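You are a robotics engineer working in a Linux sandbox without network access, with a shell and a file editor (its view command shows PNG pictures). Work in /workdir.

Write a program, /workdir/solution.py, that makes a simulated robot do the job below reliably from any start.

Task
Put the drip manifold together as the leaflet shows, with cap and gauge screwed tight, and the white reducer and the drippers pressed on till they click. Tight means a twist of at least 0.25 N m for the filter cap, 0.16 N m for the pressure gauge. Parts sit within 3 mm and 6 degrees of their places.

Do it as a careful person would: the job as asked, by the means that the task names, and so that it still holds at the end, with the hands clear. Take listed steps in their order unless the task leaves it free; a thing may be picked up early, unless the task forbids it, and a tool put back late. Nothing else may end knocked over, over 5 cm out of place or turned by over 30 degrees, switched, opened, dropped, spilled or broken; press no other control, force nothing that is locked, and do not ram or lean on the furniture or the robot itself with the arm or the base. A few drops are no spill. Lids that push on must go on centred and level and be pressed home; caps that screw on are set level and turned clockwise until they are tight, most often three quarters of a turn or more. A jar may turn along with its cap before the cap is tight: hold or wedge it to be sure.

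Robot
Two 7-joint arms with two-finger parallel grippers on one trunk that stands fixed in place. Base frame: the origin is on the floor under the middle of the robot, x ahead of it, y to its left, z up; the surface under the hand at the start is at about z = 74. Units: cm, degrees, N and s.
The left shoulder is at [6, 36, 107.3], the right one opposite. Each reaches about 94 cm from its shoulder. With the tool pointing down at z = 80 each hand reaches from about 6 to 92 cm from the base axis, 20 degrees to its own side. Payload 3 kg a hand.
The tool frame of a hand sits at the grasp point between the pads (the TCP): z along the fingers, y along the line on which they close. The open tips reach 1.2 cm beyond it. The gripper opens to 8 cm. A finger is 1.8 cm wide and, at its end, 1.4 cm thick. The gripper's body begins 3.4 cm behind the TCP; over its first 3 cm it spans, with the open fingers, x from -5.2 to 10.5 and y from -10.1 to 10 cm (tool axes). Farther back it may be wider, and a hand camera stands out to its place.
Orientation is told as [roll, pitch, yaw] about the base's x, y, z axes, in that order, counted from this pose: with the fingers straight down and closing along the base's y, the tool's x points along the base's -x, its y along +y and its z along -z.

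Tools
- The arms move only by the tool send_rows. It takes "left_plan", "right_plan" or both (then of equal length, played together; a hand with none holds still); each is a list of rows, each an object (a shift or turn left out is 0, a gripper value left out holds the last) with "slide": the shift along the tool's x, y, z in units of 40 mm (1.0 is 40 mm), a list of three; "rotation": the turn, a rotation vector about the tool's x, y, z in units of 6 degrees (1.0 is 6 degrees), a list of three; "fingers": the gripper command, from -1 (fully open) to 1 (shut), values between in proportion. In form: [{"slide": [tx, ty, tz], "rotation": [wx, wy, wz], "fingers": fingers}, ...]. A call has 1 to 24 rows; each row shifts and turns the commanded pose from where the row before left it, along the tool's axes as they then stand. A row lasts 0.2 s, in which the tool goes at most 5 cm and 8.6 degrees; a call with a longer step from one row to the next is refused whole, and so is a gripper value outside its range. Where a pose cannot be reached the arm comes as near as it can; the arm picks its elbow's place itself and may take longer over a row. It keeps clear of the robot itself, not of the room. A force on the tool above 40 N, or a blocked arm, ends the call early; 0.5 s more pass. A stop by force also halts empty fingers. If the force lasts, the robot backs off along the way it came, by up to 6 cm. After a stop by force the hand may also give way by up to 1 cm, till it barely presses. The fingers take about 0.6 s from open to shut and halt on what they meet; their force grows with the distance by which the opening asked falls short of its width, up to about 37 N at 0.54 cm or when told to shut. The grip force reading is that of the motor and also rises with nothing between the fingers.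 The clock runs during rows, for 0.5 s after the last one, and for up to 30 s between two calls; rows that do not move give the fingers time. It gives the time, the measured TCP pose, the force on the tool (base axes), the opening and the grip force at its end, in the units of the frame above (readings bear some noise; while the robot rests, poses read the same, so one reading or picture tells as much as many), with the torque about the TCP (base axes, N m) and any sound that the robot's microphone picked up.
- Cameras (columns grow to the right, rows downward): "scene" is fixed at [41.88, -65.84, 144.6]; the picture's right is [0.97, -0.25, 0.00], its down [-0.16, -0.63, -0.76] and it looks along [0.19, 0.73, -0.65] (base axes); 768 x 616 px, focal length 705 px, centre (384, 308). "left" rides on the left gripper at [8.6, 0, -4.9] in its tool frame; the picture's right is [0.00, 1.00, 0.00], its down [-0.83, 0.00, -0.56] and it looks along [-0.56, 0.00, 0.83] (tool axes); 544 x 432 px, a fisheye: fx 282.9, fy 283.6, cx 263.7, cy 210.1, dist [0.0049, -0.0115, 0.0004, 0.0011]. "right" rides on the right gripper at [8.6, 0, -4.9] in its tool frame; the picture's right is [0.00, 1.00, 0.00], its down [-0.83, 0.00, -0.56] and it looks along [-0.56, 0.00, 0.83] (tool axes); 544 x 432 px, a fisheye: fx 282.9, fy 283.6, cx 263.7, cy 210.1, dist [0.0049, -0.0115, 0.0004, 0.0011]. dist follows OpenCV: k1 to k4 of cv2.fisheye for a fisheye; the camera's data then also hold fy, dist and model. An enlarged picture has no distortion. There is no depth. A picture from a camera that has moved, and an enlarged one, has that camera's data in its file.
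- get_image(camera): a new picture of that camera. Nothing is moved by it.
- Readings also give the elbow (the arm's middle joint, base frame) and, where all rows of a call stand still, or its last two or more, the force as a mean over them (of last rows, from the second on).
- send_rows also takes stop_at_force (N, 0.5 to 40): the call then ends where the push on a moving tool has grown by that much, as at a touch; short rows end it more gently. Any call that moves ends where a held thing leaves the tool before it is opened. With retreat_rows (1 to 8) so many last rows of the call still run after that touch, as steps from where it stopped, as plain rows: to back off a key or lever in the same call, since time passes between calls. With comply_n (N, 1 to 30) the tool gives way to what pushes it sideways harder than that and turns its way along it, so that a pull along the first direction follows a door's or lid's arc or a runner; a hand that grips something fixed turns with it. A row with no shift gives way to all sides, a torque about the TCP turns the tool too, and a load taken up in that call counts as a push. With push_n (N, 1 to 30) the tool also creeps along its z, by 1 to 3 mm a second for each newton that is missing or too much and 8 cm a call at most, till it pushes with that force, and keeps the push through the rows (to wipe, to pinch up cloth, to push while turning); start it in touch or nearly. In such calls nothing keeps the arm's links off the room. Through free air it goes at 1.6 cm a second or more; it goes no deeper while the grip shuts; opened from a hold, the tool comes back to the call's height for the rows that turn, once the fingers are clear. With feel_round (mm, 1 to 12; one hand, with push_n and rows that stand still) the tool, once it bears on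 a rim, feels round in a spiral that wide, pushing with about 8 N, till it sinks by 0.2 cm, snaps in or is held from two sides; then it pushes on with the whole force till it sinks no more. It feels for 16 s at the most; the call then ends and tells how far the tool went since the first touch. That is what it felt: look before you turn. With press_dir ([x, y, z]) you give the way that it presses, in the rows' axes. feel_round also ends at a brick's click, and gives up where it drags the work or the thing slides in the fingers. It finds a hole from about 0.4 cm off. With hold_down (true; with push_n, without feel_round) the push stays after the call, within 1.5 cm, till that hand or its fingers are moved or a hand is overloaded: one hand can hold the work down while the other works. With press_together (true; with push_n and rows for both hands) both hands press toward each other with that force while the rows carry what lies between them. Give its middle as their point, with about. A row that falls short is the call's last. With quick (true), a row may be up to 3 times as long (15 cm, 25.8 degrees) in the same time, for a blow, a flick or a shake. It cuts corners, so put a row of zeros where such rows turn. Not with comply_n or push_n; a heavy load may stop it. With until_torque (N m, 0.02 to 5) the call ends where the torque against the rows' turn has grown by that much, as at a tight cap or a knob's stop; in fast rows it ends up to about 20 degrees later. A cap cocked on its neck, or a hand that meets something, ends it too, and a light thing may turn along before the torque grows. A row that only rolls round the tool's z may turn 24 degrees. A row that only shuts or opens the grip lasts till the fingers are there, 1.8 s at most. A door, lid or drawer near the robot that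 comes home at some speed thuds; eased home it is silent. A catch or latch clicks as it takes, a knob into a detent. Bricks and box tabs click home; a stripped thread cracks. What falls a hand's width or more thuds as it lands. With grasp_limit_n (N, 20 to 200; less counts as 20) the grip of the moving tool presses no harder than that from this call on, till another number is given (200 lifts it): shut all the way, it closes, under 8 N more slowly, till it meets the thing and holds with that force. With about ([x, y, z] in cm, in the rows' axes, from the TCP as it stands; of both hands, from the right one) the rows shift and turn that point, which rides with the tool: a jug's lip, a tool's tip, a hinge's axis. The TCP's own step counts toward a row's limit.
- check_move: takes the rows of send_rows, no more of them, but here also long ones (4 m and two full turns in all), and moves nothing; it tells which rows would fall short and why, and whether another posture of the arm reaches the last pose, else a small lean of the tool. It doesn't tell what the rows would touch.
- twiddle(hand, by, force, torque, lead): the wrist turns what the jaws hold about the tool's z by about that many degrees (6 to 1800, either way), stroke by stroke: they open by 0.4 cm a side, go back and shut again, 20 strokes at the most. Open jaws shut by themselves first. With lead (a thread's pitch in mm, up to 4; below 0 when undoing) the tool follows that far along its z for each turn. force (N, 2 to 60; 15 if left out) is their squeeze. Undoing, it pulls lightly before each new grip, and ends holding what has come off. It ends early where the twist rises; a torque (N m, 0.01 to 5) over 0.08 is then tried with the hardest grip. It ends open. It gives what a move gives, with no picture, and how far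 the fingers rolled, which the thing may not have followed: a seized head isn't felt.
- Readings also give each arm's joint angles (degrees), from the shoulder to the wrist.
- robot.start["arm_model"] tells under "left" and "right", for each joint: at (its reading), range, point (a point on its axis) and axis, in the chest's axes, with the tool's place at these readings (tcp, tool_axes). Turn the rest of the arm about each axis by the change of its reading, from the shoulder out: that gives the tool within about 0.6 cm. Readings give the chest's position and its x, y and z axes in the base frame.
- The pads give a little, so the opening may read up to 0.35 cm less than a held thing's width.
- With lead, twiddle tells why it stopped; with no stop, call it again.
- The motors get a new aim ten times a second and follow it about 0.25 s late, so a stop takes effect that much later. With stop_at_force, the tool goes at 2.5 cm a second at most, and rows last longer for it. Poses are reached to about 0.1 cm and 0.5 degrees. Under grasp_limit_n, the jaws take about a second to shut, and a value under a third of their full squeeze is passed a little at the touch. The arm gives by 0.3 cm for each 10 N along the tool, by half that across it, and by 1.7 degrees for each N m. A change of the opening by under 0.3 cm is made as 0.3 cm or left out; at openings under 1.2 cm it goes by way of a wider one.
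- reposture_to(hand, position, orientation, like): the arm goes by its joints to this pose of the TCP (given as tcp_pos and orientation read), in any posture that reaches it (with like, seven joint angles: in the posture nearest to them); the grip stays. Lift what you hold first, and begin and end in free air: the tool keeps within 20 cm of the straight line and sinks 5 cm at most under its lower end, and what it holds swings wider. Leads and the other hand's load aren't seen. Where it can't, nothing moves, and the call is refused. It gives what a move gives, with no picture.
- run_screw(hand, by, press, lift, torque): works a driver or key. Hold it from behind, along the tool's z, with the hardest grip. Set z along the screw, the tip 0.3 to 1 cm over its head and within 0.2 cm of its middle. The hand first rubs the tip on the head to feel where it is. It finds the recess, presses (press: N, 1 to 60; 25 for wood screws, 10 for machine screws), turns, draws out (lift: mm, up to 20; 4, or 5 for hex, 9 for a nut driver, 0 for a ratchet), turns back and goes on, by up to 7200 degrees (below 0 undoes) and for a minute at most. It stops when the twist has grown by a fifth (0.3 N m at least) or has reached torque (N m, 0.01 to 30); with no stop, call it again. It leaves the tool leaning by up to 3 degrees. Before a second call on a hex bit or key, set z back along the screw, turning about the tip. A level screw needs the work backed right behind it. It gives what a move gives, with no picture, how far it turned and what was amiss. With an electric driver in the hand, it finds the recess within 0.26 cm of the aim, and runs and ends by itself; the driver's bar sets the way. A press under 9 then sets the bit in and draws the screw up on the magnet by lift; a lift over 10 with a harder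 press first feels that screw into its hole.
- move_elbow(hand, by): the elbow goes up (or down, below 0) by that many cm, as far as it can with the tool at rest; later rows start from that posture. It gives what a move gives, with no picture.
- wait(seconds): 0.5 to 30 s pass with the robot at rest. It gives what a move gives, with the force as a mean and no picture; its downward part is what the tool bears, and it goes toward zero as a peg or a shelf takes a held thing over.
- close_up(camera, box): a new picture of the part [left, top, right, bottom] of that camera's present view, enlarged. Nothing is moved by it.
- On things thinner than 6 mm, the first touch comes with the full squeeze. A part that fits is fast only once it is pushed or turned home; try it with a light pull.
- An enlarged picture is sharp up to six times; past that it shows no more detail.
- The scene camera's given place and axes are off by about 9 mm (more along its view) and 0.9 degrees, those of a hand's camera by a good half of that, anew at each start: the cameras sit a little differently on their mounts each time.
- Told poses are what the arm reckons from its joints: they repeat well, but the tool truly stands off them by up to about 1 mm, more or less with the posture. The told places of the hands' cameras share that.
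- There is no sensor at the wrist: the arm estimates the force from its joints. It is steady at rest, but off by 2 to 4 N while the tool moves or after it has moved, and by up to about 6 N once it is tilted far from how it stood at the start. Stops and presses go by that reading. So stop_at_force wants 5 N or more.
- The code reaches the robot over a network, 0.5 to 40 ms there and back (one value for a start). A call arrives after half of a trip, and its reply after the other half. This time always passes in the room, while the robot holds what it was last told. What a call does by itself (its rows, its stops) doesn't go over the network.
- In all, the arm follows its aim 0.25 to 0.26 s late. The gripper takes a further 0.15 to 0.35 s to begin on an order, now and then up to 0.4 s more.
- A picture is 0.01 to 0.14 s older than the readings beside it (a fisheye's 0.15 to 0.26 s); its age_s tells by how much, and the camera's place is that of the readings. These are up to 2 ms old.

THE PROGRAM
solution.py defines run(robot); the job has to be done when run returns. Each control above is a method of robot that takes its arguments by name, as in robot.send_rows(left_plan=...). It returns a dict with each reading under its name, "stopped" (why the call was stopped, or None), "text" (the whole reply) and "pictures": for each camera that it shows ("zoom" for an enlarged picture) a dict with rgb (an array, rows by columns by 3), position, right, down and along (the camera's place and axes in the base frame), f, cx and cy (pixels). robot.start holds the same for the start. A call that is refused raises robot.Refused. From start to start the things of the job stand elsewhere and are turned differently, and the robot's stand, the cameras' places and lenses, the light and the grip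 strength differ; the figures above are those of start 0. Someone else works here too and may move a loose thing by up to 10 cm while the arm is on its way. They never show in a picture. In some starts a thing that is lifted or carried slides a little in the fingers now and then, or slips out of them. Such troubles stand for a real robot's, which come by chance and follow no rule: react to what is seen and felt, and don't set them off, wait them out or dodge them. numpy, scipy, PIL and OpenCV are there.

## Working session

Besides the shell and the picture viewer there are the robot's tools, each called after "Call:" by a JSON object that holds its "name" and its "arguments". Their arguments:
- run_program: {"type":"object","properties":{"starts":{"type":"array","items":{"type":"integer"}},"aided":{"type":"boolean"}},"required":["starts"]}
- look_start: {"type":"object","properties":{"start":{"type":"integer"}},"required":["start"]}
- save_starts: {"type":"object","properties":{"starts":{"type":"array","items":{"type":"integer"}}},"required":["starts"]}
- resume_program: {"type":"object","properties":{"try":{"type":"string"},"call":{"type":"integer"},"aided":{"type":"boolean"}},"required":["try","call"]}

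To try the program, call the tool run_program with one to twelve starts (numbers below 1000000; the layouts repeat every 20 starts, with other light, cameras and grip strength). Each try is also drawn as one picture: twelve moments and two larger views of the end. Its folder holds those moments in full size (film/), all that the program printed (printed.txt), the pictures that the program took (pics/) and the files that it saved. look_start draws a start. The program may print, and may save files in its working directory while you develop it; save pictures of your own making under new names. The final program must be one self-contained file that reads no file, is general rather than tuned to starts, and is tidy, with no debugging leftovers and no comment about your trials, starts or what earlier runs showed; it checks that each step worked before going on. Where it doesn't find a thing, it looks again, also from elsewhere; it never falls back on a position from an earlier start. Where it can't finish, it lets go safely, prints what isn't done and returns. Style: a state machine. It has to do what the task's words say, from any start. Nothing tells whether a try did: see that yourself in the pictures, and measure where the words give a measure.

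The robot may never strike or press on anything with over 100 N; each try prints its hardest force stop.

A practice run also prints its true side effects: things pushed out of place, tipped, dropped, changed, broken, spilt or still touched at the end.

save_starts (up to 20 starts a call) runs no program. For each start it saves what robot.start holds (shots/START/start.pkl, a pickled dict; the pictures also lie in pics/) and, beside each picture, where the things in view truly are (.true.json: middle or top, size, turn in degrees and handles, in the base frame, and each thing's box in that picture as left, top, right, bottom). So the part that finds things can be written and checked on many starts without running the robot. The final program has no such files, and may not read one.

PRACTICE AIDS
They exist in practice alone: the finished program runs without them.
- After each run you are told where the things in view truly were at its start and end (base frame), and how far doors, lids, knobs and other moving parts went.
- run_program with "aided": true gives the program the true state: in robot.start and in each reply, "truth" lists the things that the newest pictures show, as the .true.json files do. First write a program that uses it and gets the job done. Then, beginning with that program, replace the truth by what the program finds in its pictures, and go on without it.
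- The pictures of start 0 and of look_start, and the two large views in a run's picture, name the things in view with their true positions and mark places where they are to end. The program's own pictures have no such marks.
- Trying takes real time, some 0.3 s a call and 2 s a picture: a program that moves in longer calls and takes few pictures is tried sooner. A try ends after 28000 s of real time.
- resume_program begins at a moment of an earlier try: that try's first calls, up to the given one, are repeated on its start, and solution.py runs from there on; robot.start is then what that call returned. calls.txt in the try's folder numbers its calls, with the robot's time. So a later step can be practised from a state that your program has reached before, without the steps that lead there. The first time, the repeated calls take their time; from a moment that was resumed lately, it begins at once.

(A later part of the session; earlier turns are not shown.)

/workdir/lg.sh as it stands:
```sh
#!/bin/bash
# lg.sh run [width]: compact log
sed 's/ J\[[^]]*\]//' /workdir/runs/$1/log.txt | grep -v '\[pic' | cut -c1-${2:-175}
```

View /workdir/v/a.png

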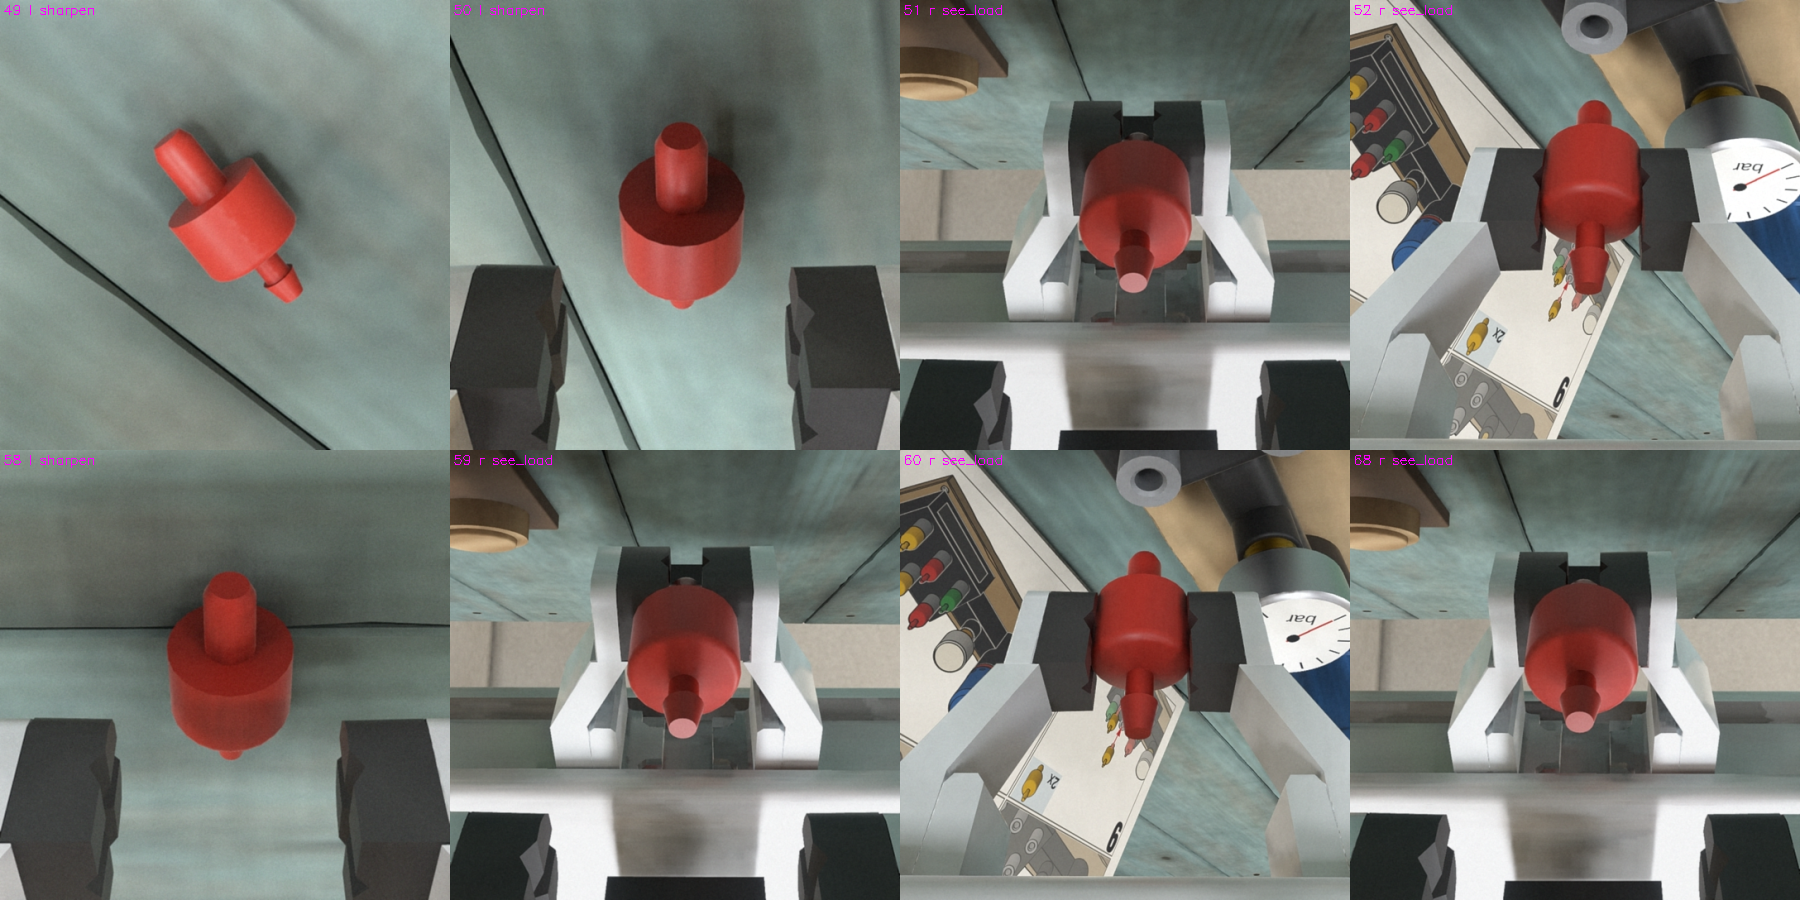

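View /workdir/v/b.png

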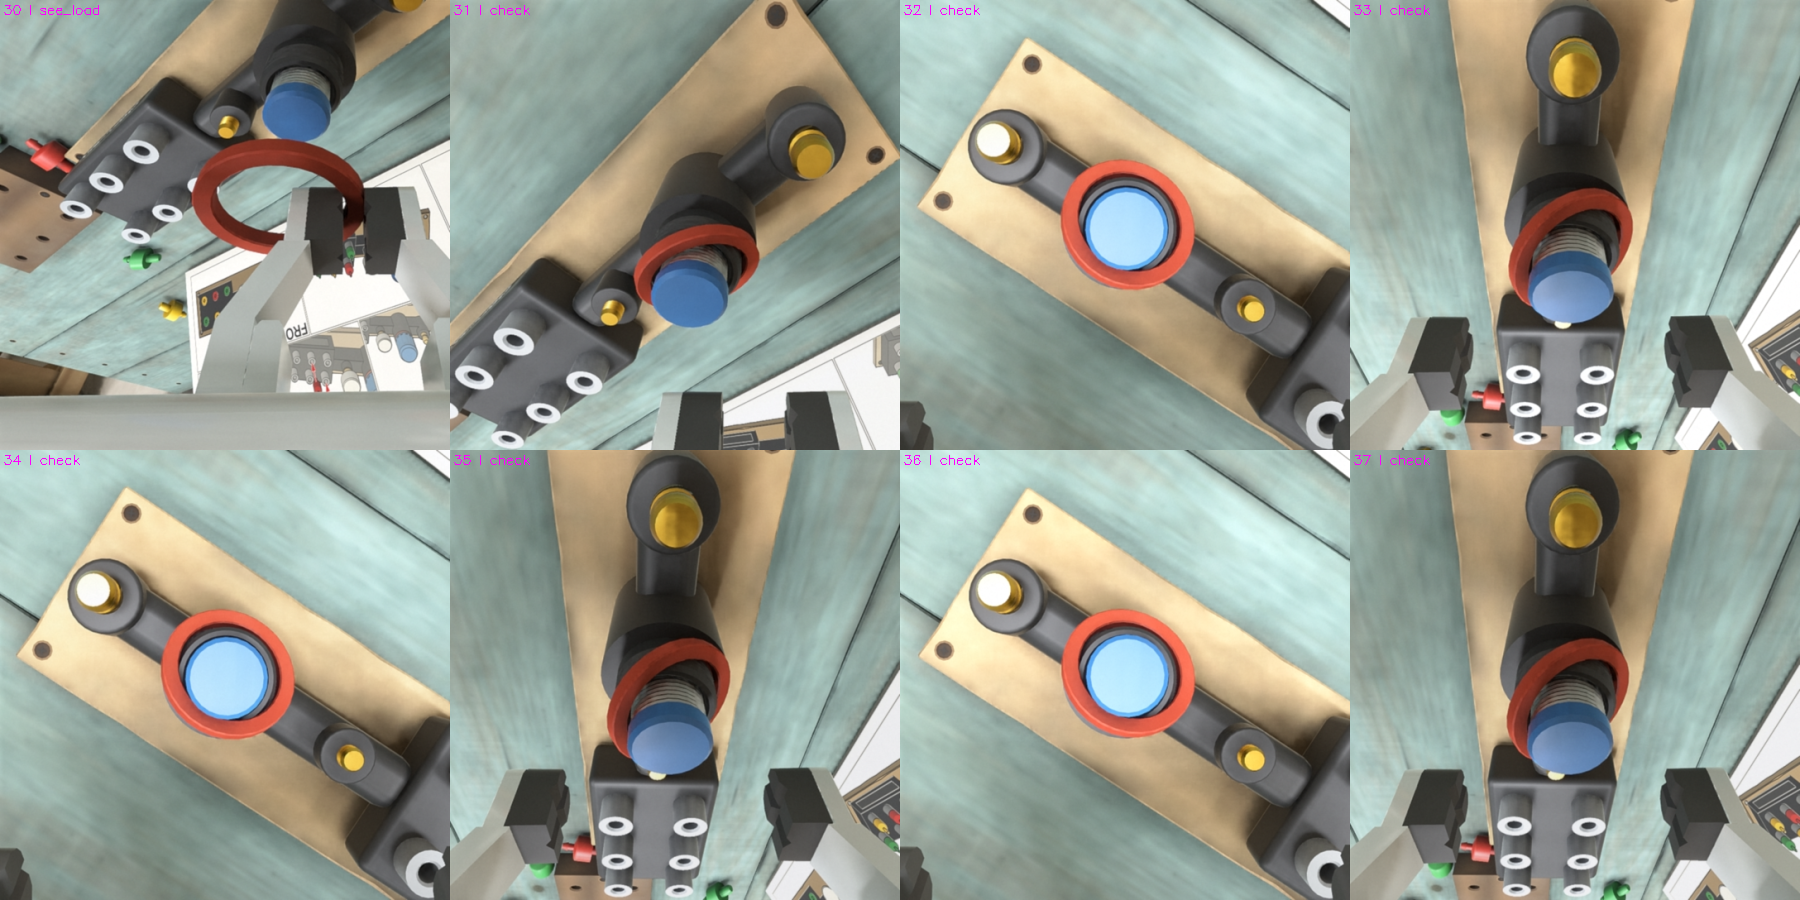

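```bash
cd /workdir; for r in 029_start242 029_start200 029_start221; do echo "### $r"; ./lg.sh $r 170 | grep "calibrated\|by taker\| in hand [0-9]\|bears\|trouble\|== BRING" | grep -v fits | awk '/== BRING/{k=$4; next} {print k, $0}'| cut -c1-130; done
```

```text
### 029_start242
   28.2 calibrated 18 2 [ 69.04 -18.81  73.94] [ 8.89  0.13 -5.31] 0.002
   44.8 calibrated 18 2 [ 69.04 -18.77  73.98] [ 8.31  0.32 -4.83] 0.002
filter   91.7 in hand 0.93 [ 0.02 -0.01 -0.03] turn 0.4 [-0.01 -0.    2.72] [-0.01 -0.   -1.  ]
filter   98.5 bears at -0.06
seal  150.3 in hand 1.01 [ 0.05 -0.03 -0.02] turn 0.5 [ 0.02 -2.12  1.07] [-0.01  0.   -1.  ]
seal  154.4 bears at 3.76
cap  178.5 in hand 0.85 [0.01 0.01 0.05] turn 1.1 [-0.03  0.01  0.68] [ 0.02  0.   -1.  ]
cap  184.1 bears at 0.64
gauge  267.5 in hand 0.96 [-0.12 -0.01  0.12] turn 1.6 [-0.13 -0.01  1.07] [ 0.03  0.   -1.  ]
gauge  271.9 bears at 0.53
gauge  412.7 by taker 0.82 [ 0.02  0.02 -0.  ] turn 0.2 [-2.45  0.03  0.05] [-1.    0.    0.05]
reducer  432.8 in hand 0.93 [-0.1  -0.    0.12] turn 0.9 [-0.06 -0.    0.7 ] [-0.02  0.   -1.  ]
reducer  438.2 bears at 0.13
reducer  470.2 by taker 0.98 [ 0.42  0.01 -0.53] turn 0.3 [-1.31  0.01 -0.12] [-1.    0.   -0.01]
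reducer  478.5 PRINT trouble in HAND_OVER: stopped in row 4 (right hand): the force on the tool passed its limit at 40 N (the read
red  495.5 in hand 1.03 [ 0.28  0.01 -0.26] turn 0.7 [0.29 0.01 0.59] [ 0.01 -0.   -1.  ]
red  501.3 bears at 0.14
red  511.2 PRINT trouble in PRESS: the red dripper did not click
red  521.3 in hand 1.03 [-0.    0.    0.01] turn 0.1 [0.28 0.01 0.6 ] [ 0.01 -0.   -1.  ]
red  526.6 bears at 0.12
red  536.4 PRINT trouble in PRESS: the red dripper did not click
red  598.6 by taker 1.01 [ 0.21  0.01 -0.19] turn 0.7 [-1.54  0.01  0.19] [-1.   -0.01 -0.02]
red  618.5 in hand 1.03 [ 0.02  0.01 -0.07] turn 0.9 [0.06 0.01 0.62] [ 0.01 -0.   -1.  ]
red  625.3 bears at 0.09
red  634.4 PRINT trouble in PRESS: the red dripper did not click
red  644.5 in hand 1.03 [ 0.02  0.   -0.03] turn 0.3 [0.06 0.01 0.62] [ 0.01 -0.01 -1.  ]
red  649.8 bears at 0.11
red  659.0 PRINT trouble in PRESS: the red dripper did not click
red  669.1 in hand 1.03 [ 0.01  0.   -0.02] turn 0.2 [0.07 0.01 0.62] [ 0.01 -0.01 -1.  ]
red  674.7 bears at 0.12
red  683.4 PRINT trouble in PRESS: the red dripper did not click
red  745.3 by taker 1.03 [ 0.25  0.03 -0.17] turn 2.2 [-1.47  0.03  0.26] [-1.    0.    0.03]
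red  765.5 in hand 1.03 [ 0.06  0.   -0.07] turn 0.9 [0.09 0.   0.6 ] [ 0.02  0.   -1.  ]
red  771.3 bears at 0.10
red  781.0 PRINT trouble in PRESS: the red dripper did not click
red  791.1 in hand 1.03 [ 0.03  0.   -0.03] turn 0.4 [0.1  0.   0.61] [ 0.02  0.   -1.  ]
red  797.5 bears at 0.13
red  805.4 PRINT trouble in PRESS: the red dripper did not click
red  815.5 in hand 1.02 [ 0.02  0.01 -0.01] turn 0.2 [0.11 0.01 0.61] [ 0.01 -0.   -1.  ]
red  820.5 bears at 0.14
red  829.6 PRINT trouble in PRESS: the red dripper did not click
red  890.5 by taker 1.03 [ 0.19  0.02 -0.18] turn 1.0 [-1.5   0.02  0.26] [-1.   -0.   -0.02]
red  909.1 PRINT trouble in BRING: the red dripper slipped out of the fingers
### 029_start200
   28.5 calibrated 18 2 [73.99  1.17 74.02] [ 8.41 -0.13 -5.06] 0.002
   45.0 calibrated 18 2 [74.01  1.25 73.95] [ 8.66 -0.37 -4.47] 0.002
filter   96.4 in hand 0.98 [ 0.    0.02 -0.02] turn 0.7 [-0.02  0.01  2.72] [-0.01 -0.   -1.  ]
filter  104.0 bears at -0.08
seal  154.4 in hand 1.03 [-0.    0.05 -0.03] turn 0.3 [-0.04 -2.13  0.92] [-0.01  0.01 -1.  ]
seal  158.6 bears at 3.71
cap  190.6 in hand 0.91 [-0.03  0.   -0.04] turn 0.5 [-0.04  0.    0.6 ] [ 0.01 -0.   -1.  ]
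cap  196.8 bears at 0.58
gauge  322.9 in hand 0.83 [-0.02  0.01  0.04] turn 1.4 [-0.01 -0.    0.99] [ 0.02 -0.   -1.  ]
gauge  327.4 bears at 0.54
gauge  514.8 by taker 0.74 [ 0.02 -0.02 -0.19] turn 1.0 [-2.38 -0.   -0.08] [-1.   -0.    0.03]
reducer  536.1 in hand 0.91 [-0.07  0.    0.08] turn 1.8 [-0.03  0.    0.71] [-0.03 -0.   -1.  ]
reducer  540.7 bears at 0.11
reducer  604.2 by taker 1.03 [ 0.18 -0.02 -0.27] turn 0.8 [-1.55 -0.02  0.15] [-1.   -0.01 -0.02]
red  624.1 in hand 1.02 [-0.03  0.01 -0.02] turn 1.0 [0.03 0.01 0.7 ] [ 0.02 -0.01 -1.  ]
red  628.2 bears at 0.04
red  698.4 by taker 0.98 [ 0.37 -0.05 -0.31] turn 0.3 [-1.36 -0.05  0.06] [-1.    0.   -0.01]
red  715.5 in hand 1.03 [ 0.09  0.01 -0.08] turn 0.6 [0.08 0.01 0.6 ] [ 0.01 -0.01 -1.  ]
red  720.3 bears at 0.04
red  730.0 PRINT trouble in PRESS: the red dripper did not click
red  741.2 in hand 1.03 [ 0.04  0.   -0.02] turn 0.4 [0.08 0.01 0.62] [-0. -0. -1.]
red  746.2 bears at 0.09
red  755.6 PRINT trouble in PRESS: the red dripper did not click
red  766.8 in hand 1.03 [ 0.03  0.   -0.01] turn 0.9 [0.09 0.01 0.62] [-0.02 -0.01 -1.  ]
red  772.5 bears at 0.10
red  782.2 PRINT trouble in PRESS: the red dripper did not click
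red  826.1 by taker 1.01 [ 0.26 -0.05 -0.34] turn 0.6 [-1.38 -0.04  0.12] [-1.   -0.   -0.02]
red  834.8 PRINT trouble in HAND_OVER: stopped in row 4 (right hand): the force on the tool passed its limit at 40 N (the readings
red  852.5 in hand 1.03 [ 0.09  0.01 -0.07] turn 1.3 [0.06 0.01 0.66] [ 0.02 -0.   -1.  ]
red  857.4 bears at 0.09
red  935.3 by taker 0.98 [ 0.35 -0.06 -0.28] turn 0.5 [-1.34 -0.06  0.1 ] [-1.   -0.   -0.01]
green  955.8 in hand 0.99 [ 0.11  0.02 -0.06] turn 0.8 [0.1  0.02 0.69] [ 0.01  0.01 -1.  ]
green  962.9 bears at 0.07
green 1029.6 by taker 1.03 [ 0.26 -0.01 -0.33] turn 0.3 [-1.43 -0.01  0.07] [-1.   -0.   -0.01]
green 1046.8 in hand 0.84 [ 0.11  0.   -0.11] turn 1.4 [0.12 0.   0.65] [ 0.02 -0.01 -1.  ]
green 1051.7 bears at 0.04
green 1086.9 by taker 1.00 [ 0.    0.01 -0.14] turn 0.4 [-1.7   0.01  0.16] [-1.    0.   -0.01]
yellow 1106.5 in hand 1.03 [-0.09  0.01  0.09] turn 0.8 [-0.06  0.01  0.81] [ 0.01  0.   -1.  ]
yellow 1111.4 bears at 0.10
yellow 1194.5 by taker 1.00 [ 0.13 -0.   -0.08] turn 0.5 [-1.56 -0.01  0.22] [-1.    0.   -0.01]
yellow 1211.0 in hand 1.03 [ 0.05  0.   -0.  ] turn 0.5 [0.1  0.   0.74] [ 0.01  0.   -1.  ]
yellow 1216.0 bears at 0.14
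### 029_start221
   28.4 calibrated 18 2 [69.07  1.19 74.04] [ 8.95  0.07 -5.9 ] 0.002
   44.9 calibrated 18 2 [68.95  1.25 73.96] [ 8.3  -0.11 -5.19] 0.002
filter  147.1 in hand 1.00 [-0.01 -0.01 -0.05] turn 0.5 [ 0.05 -0.    2.71] [-0.01 -0.   -1.  ]
filter  154.0 bears at -0.04
seal  205.3 in hand 1.03 [-0.02  0.01  0.05] turn 0.2 [-0.04 -2.13  1.  ] [-0.01 -0.   -1.  ]
seal  208.9 bears at 3.70
cap  232.3 in hand 0.87 [-0.06  0.01  0.04] turn 1.6 [-0.08  0.01  0.81] [ 0.03 -0.   -1.  ]
cap  237.8 bears at 0.63
gauge  321.7 in hand 0.95 [ 0.14  0.   -0.05] turn 1.3 [ 0.17 -0.    0.97] [ 0.02 -0.   -1.  ]
gauge  327.4 bears at 0.49
gauge  468.8 by taker 0.78 [ 0.06 -0.15 -0.1 ] turn 0.6 [-2.29 -0.15 -0.51] [-0.99  0.   -0.16]
reducer  489.4 in hand 0.83 [-0.03  0.    0.04] turn 0.7 [-0.03  0.    0.63] [-0.01  0.   -1.  ]
reducer  495.9 bears at 0.14
reducer  533.7 by taker 1.00 [ 0.25 -0.15 -0.51] turn 3.3 [-1.4  -0.14 -0.06] [-1.   -0.01 -0.07]
red  554.1 in hand 1.03 [ 0.23  0.01 -0.17] turn 0.6 [0.21 0.01 0.64] [ 0.01 -0.   -1.  ]
red  559.5 bears at 0.13
red  594.1 by taker 0.99 [ 0.32 -0.11 -0.3 ] turn 0.9 [-1.38 -0.11  0.09] [-1.   -0.   -0.02]
red  611.7 in hand 1.03 [ 0.17  0.   -0.15] turn 1.6 [0.15 0.   0.6 ] [ 0.03 -0.   -1.  ]
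red  617.5 bears at 0.11
red  698.5 by taker 1.01 [ 0.29 -0.12 -0.29] turn 0.3 [-1.4  -0.12  0.06] [-1.   -0.   -0.01]
green  718.3 in hand 1.02 [ 0.1   0.01 -0.1 ] turn 0.7 [0.06 0.01 0.64] [ 0.01 -0.01 -1.  ]
green  725.1 bears at 0.02
green  755.9 PRINT trouble in PICK: the fingers missed the green dripper
green  797.6 by taker 1.00 [ 0.25 -0.14 -0.37] turn 0.8 [-1.44 -0.14  0.15] [-1.   -0.01 -0.02]
green  815.0 in hand 0.76 [ 0.12  0.   -0.13] turn 1.4 [0.16 0.   0.59] [ 0.02 -0.   -1.  ]
green  821.0 bears at 0.13
green  852.8 PRINT trouble in PICK: the fingers missed the yellow dripper
green  879.1 PRINT trouble in PICK: the fingers missed the yellow dripper
green  948.7 by taker 1.01 [ 0.14 -0.08 -0.12] turn 0.6 [-1.56 -0.08  0.13] [-1.   -0.   -0.02]
yellow  965.9 in hand 0.97 [ 0.04  0.   -0.05] turn 0.6 [0.08 0.   0.64] [ 0.01 -0.   -1.  ]
yellow  970.1 bears at 0.08
yellow 1043.5 by taker 1.00 [ 0.01 -0.11 -0.05] turn 0.8 [-1.73 -0.11  0.34] [-1.    0.01 -0.01]
yellow 1060.7 in hand 1.03 [-0.13  0.    0.11] turn 0.8 [-0.09  0.    0.79] [ 0.01  0.   -1.  ]
yellow 1065.9 bears at 0.18
```

```bash
cd /workdir; ./lg.sh 029_start221 190 | awk '($1>=736 && $1<=790)||($1>=835 && $1<=925)' | grep -v "fits\|found" | cut -c1-170; grep -n "passed its limit" runs/029_start221/log.txt | cut -c1-150
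```

```text
 741.9 move R [ 71.05 -23.17  87.1 ] y-49 t15 F[ 1.5 -0.4 -1.6] M[-0.03  0.13  0.16] w7.99  
 741.9 sharpen 1.00 [ 0.05 -0.   -0.06] turn 0.5 [ 70.9  -22.84  74.92] [0.4  0.92 0.02]
 741.9 planned green dripper SET_DOWN right c5.8 [ 70.57 -24.26  75.43] y-20 t0 l-0 w7.90 span3.92 
 741.9 == PICK green dripper
 745.0 move R [ 70.48 -24.32  78.94] y-21 t0 F[ 1.2  0.3 -0.7] M[0.11 0.01 0.07] w7.99  
 745.0 sharpen 1.00 [ 0.03  0.   -0.  ] turn 1.1 [ 70.94 -22.84  74.92] [0.41 0.91 0.  ]
 746.2 move R [ 70.57 -24.27  78.26] y-21 t-0 F[ 0.  -0.5 -1.6] M[-0.01 -0.18  0.16] w7.99  
 748.8 feel R [ 70.63 -24.27  75.49] y-21 t-0 F[ 0.5 -0.2 -0.7] M[-0.03  0.    0.12] w7.99 short 0.07 
 753.7 grip 0.0 R [ 70.72 -24.31  75.53] y-21 t0 F[ 1.5 -4.3 -0.6] M[ 0.27 -0.16  0.19] w0.00
 755.9 grip 7.9 R [ 70.71 -24.31  75.56] y-21 t0 F[-0.3 -0.5 -1.4] M[ 0.22 -0.16  0.15] w7.85
 755.9 PRINT trouble in PICK: the fingers missed the green dripper
 755.9 == RECOVER green dripper
 761.0 move R [ 62.9  -49.92  98.04] y-0 t-0 F[ 1.3  0.7 -2.7] M[-0.06  0.09 -0.02] w7.85  
 761.0 == CHOOSE green dripper
 761.0 chosen green dripper SET_DOWN right c4.8 [ 71.45 -22.92  75.42] y171 t0 l0 w5.53 span3.93 
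 761.0 == LOOK green dripper
 772.8 move R [ 70.55 -22.43  86.83] y132 t15 F[ 0.9 -1.1 -1.6] M[-0.06  0.    0.04] w7.85  
 772.8 sharpen 0.99 [-0.02 -0.   -0.05] turn 0.3 [ 73.17 -24.86  74.91] [0.36 0.93 0.  ]
 772.8 == CHOOSE green dripper
 772.8 chosen green dripper HAND_OVER right c5.9 [ 72.56 -26.46  75.34] y69 t0 l0 w2.08 span0.78 seat left t0 c1.5 n1
 772.8 == LOOK green dripper
 777.1 move R [ 73.27 -24.49  86.86] y69 t15 F[-1.2  0.7 -1.2] M[-0.19 -0.06  0.23] w7.85  
 777.1 sharpen 1.00 [-0.    0.02 -0.02] turn 0.7 [ 73.2  -24.87  74.92] [ 0.36  0.93 -0.  ]
 777.1 planned green dripper HAND_OVER right c5.9 [ 72.59 -26.47  75.34] y69 t0 l0 w2.08 span0.78 seat left t0 c1.5 n1
 777.1 == PICK green dripper
 779.8 move R [ 72.55 -26.49  78.82] y69 t-0 F[ 1.1  0.2 -0.5] M[-0.03  0.04  0.05] w3.85  
 780.5 grip 2.1 R [ 72.55 -26.49  78.82] y69 t-0 F[ 0.9  0.1 -0.6] M[-0.03  0.03  0.06] w2.23
 780.5 sharpen 1.00 [ 0.05  0.09 -0.07] turn 0.6 [ 73.25 -24.78  74.86] [0.36 0.93 0.01]
 781.7 move R [ 72.63 -26.36  78.21] y69 t-0 F[-0.9 -0.5 -0.7] M[ 0.1  -0.34  0.2 ] w2.23  
 784.2 feel R [ 72.71 -26.4   75.37] y69 t-0 F[ 0.4 -1.5 -0.2] M[ 0.2  -0.08  0.04] w2.23 short 0.08 
 785.9 grip 0.0 R [ 72.67 -26.37  75.38] y69 t0 F[ 0.  -1.7  0.1] M[ 0.27 -0.16  0.13] w0.65
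 788.0 move R [ 72.61 -26.37  78.85] y69 t0 F[ 1.1 -0.3 -2.8] M[ 0.09  0.02 -0.03] w0.65  
 788.0 == HAND_OVER green dripper
 837.1 move R [59.45 -0.67 86.98] y-26 t15 F[-0.1 -2.7 -1.4] M[ 0.42 -0.17  0.07] w7.99  
 837.1 sharpen 1.00 [0.01 0.02 0.  ] turn 0.5 [58.74 -0.49 75.01] [-0.91  0.42  0.  ]
 837.1 planned yellow dripper HAND_OVER right c6.7 [60.22 -1.16 75.44] y155 t12 l0 w3.73 span1.73 seat left t-8 c3.2 n1
 837.1 == PICK yellow dripper
 844.7 move R [60.22 -1.15 78.94] y156 t12 F[ 1.1 -1.5 -1.1] M[0.18 0.05 0.11] w3.71  
 844.7 sharpen 1.00 [-0.06  0.04 -0.07] turn 0.2 [58.68 -0.45 74.94] [-0.91  0.41  0.01]
 845.9 move R [60.16 -1.1  78.36] y156 t12 F[ 1.2 -0.6 -0.1] M[ 0.05 -0.14  0.01] w3.71  
 848.4 feel R [60.19 -1.15 75.45] y156 t12 F[-0.6 -0.5 -0.9] M[ 0.09 -0.15  0.22] w3.71 short 0.05 
 850.9 grip 0.0 R [60.2  -1.15 75.46] y156 t12 F[-0.4 -0.5 -0.7] M[ 0.09 -0.12  0.2 ] w0.65
 852.8 grip 3.7 R [60.2  -1.15 75.46] y156 t12 F[-0.4 -0.5 -0.7] M[ 0.09 -0.11  0.19] w3.74
 852.8 PRINT trouble in PICK: the fingers missed the yellow dripper
 852.8 == RECOVER yellow dripper
 861.2 move R [ 63.01 -49.97  98.1 ] y-0 t0 F[-0.4  1.7 -2.2] M[-0.17 -0.11  0.12] w7.99  
 861.2 == CHOOSE yellow dripper
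 861.2 chosen yellow dripper HAND_OVER left c7.1 [60.14 -1.11 75.44] y156 t12 l0 w3.73 span1.73 seat right t-8 c3.2 n1
 861.2 == LOOK yellow dripper
 868.4 move L [58.18 -0.73 87.05] y-155 t15 F[0.1 1.5 1.7] M[-0.21  0.07 -0.13] w7.96  OFF 0.18 0.3
 868.4 sharpen 1.00 [ 0.05 -0.    0.03] turn 0.2 [58.88 -0.13 75.06] [-0.92  0.4  -0.01]
 868.4 planned yellow dripper HAND_OVER left c6.9 [60.39 -0.79 75.44] y156 t12 l0 w3.41 span1.41 seat right t-8 c3.2 n1
 868.4 == PICK yellow dripper
 871.8 move L [60.38 -0.76 78.96] y157 t12 F[-0.4  0.7  2.2] M[-0.04  0.04  0.19] w3.42  
 871.8 sharpen 1.00 [ 0.01  0.04 -0.02] turn 1.1 [58.9  -0.09 75.04] [-0.92  0.4   0.  ]
 873.0 move L [60.38 -0.77 78.33] y157 t12 F[-1.2  0.9  1.6] M[-0.03 -0.02  0.3 ] w3.42  
 875.4 feel L [60.39 -0.66 75.48] y156 t12 F[0.2 0.6 2.3] M[-0.01 -0.13  0.1 ] w3.42 short 0.10 stopped in row 10 (left hand): the force on the tool passed its limit 
 877.5 grip 0.0 L [60.44 -0.66 75.49] y156 t12 F[0.3 0.9 2.1] M[-0.05 -0.08  0.21] w0.65
 879.1 grip 3.4 L [60.44 -0.64 75.49] y156 t12 F[0.3 0.9 2.2] M[-0.06 -0.09  0.2 ] w3.46
 879.1 PRINT trouble in PICK: the fingers missed the yellow dripper
 879.1 == RECOVER yellow dripper
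 888.7 move L [63.09 49.92 97.96] y-0 t0 F[-0.4 -0.3  1.7] M[-0.04 -0.25  0.05] w7.99  
 888.7 == CHOOSE yellow dripper
 888.7 chosen yellow dripper SET_DOWN right c0.3 [ 78.3  -33.21  75.34] y72 t0 l0 w3.40 span2.00 
 888.7 == LOOK yellow dripper
 893.1 move R [ 78.52 -32.76  86.91] y62 t15 F[ 0.3  0.7 -0.3] M[ 0.06 -0.04  0.12] w7.99  
 893.1 sharpen 1.00 [-0.    0.02  0.  ] turn 0.6 [ 78.36 -33.2   75.  ] [-0.31 -0.95  0.01]
 893.1 planned yellow dripper SET_DOWN right c0.3 [ 78.34 -33.25  75.34] y72 t0 l0 w3.40 span2.00 
 893.1 == PICK yellow dripper
 895.6 move R [ 78.31 -33.22  78.9 ] y72 t0 F[ 0.5  0.5 -2.3] M[-0.03 -0.13  0.01] w4.00  
 897.1 grip 3.4 R [ 78.31 -33.22  78.89] y72 t0 F[ 0.4  0.4 -2.4] M[-0.04 -0.13 -0.01] w3.31
 897.1 sharpen 1.00 [ 0.01  0.04 -0.03] turn 0.5 [ 78.36 -33.16  74.97] [-0.31 -0.95 -0.  ]
 898.3 move R [ 78.32 -33.22  78.24] y72 t0 F[ 0.3 -0.1 -0.9] M[ 0.07 -0.13 -0.03] w3.31  
 900.8 feel R [ 78.31 -33.2   75.28] y72 t0 F[ 1.2  0.6 -1.5] M[ 0.03 -0.15  0.16] w3.31 short 0.07 
 902.5 grip 0.0 R [ 78.31 -33.21  75.28] y72 t-0 F[ 0.5  0.  -1.1] M[ 0.09 -0.26  0.19] w1.87
 904.6 move R [ 78.34 -33.23  78.75] y72 t-0 F[ 0.7  0.2 -2.4] M[ 0.04 -0.07  0.01] w1.87  
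 904.6 == SET_DOWN yellow dripper
 909.2 move R [ 50.   -24.08  76.66] y165 t0 F[ 0.1  0.8 -0.7] M[-0.12 -0.04  0.15] w1.87  OFF 0.17 0.1
 911.3 feel R [ 50.1  -23.96  75.32] y165 t0 F[ 0.7  0.5 -0.6] M[-0.09 -0.17  0.06] w1.87 short 0.08 
 913.1 grip 3.4 R [ 50.13 -23.89  75.32] y165 t0 F[ 0.7 -0.8 -0.9] M[ 0.04 -0.08  0.05] w3.38
 915.3 move R [ 50.16 -23.93  79.87] y165 t0 F[ 0.1 -0.4 -3.2] M[ 0.16 -0.04 -0.04] w3.38  
 915.3 == CHOOSE yellow dripper
 915.3 chosen yellow dripper HAND_OVER left c2.1 [ 48.38 -23.5   75.34] y-15 t0 l0 w2.78 span0.78 seat right t0 c1.1 n1
 915.3 == LOOK yellow dripper
 922.3 move R [ 63.   -49.98  97.98] y-0 t0 F[-0.6 -0.1 -1.3] M[ 0.03 -0.14  0.25] w7.99  
378: 565.8 press 1.9 height 0.01 L [71.45  5.2  81.23] y-40 t0 F[-3.9  2.1  5.1] M[-0.05 -0.14  0.19] w1.87 J[ 43  53 -24  81  24  51 -28] stopped in 
629: 875.4 feel L [60.39 -0.66 75.48] y156 t12 F[0.2 0.6 2.3] M[-0.01 -0.13  0.1 ] w3.42 J[  25   44    8  108  -23   17 -152] short 0.10 stopped in r
```

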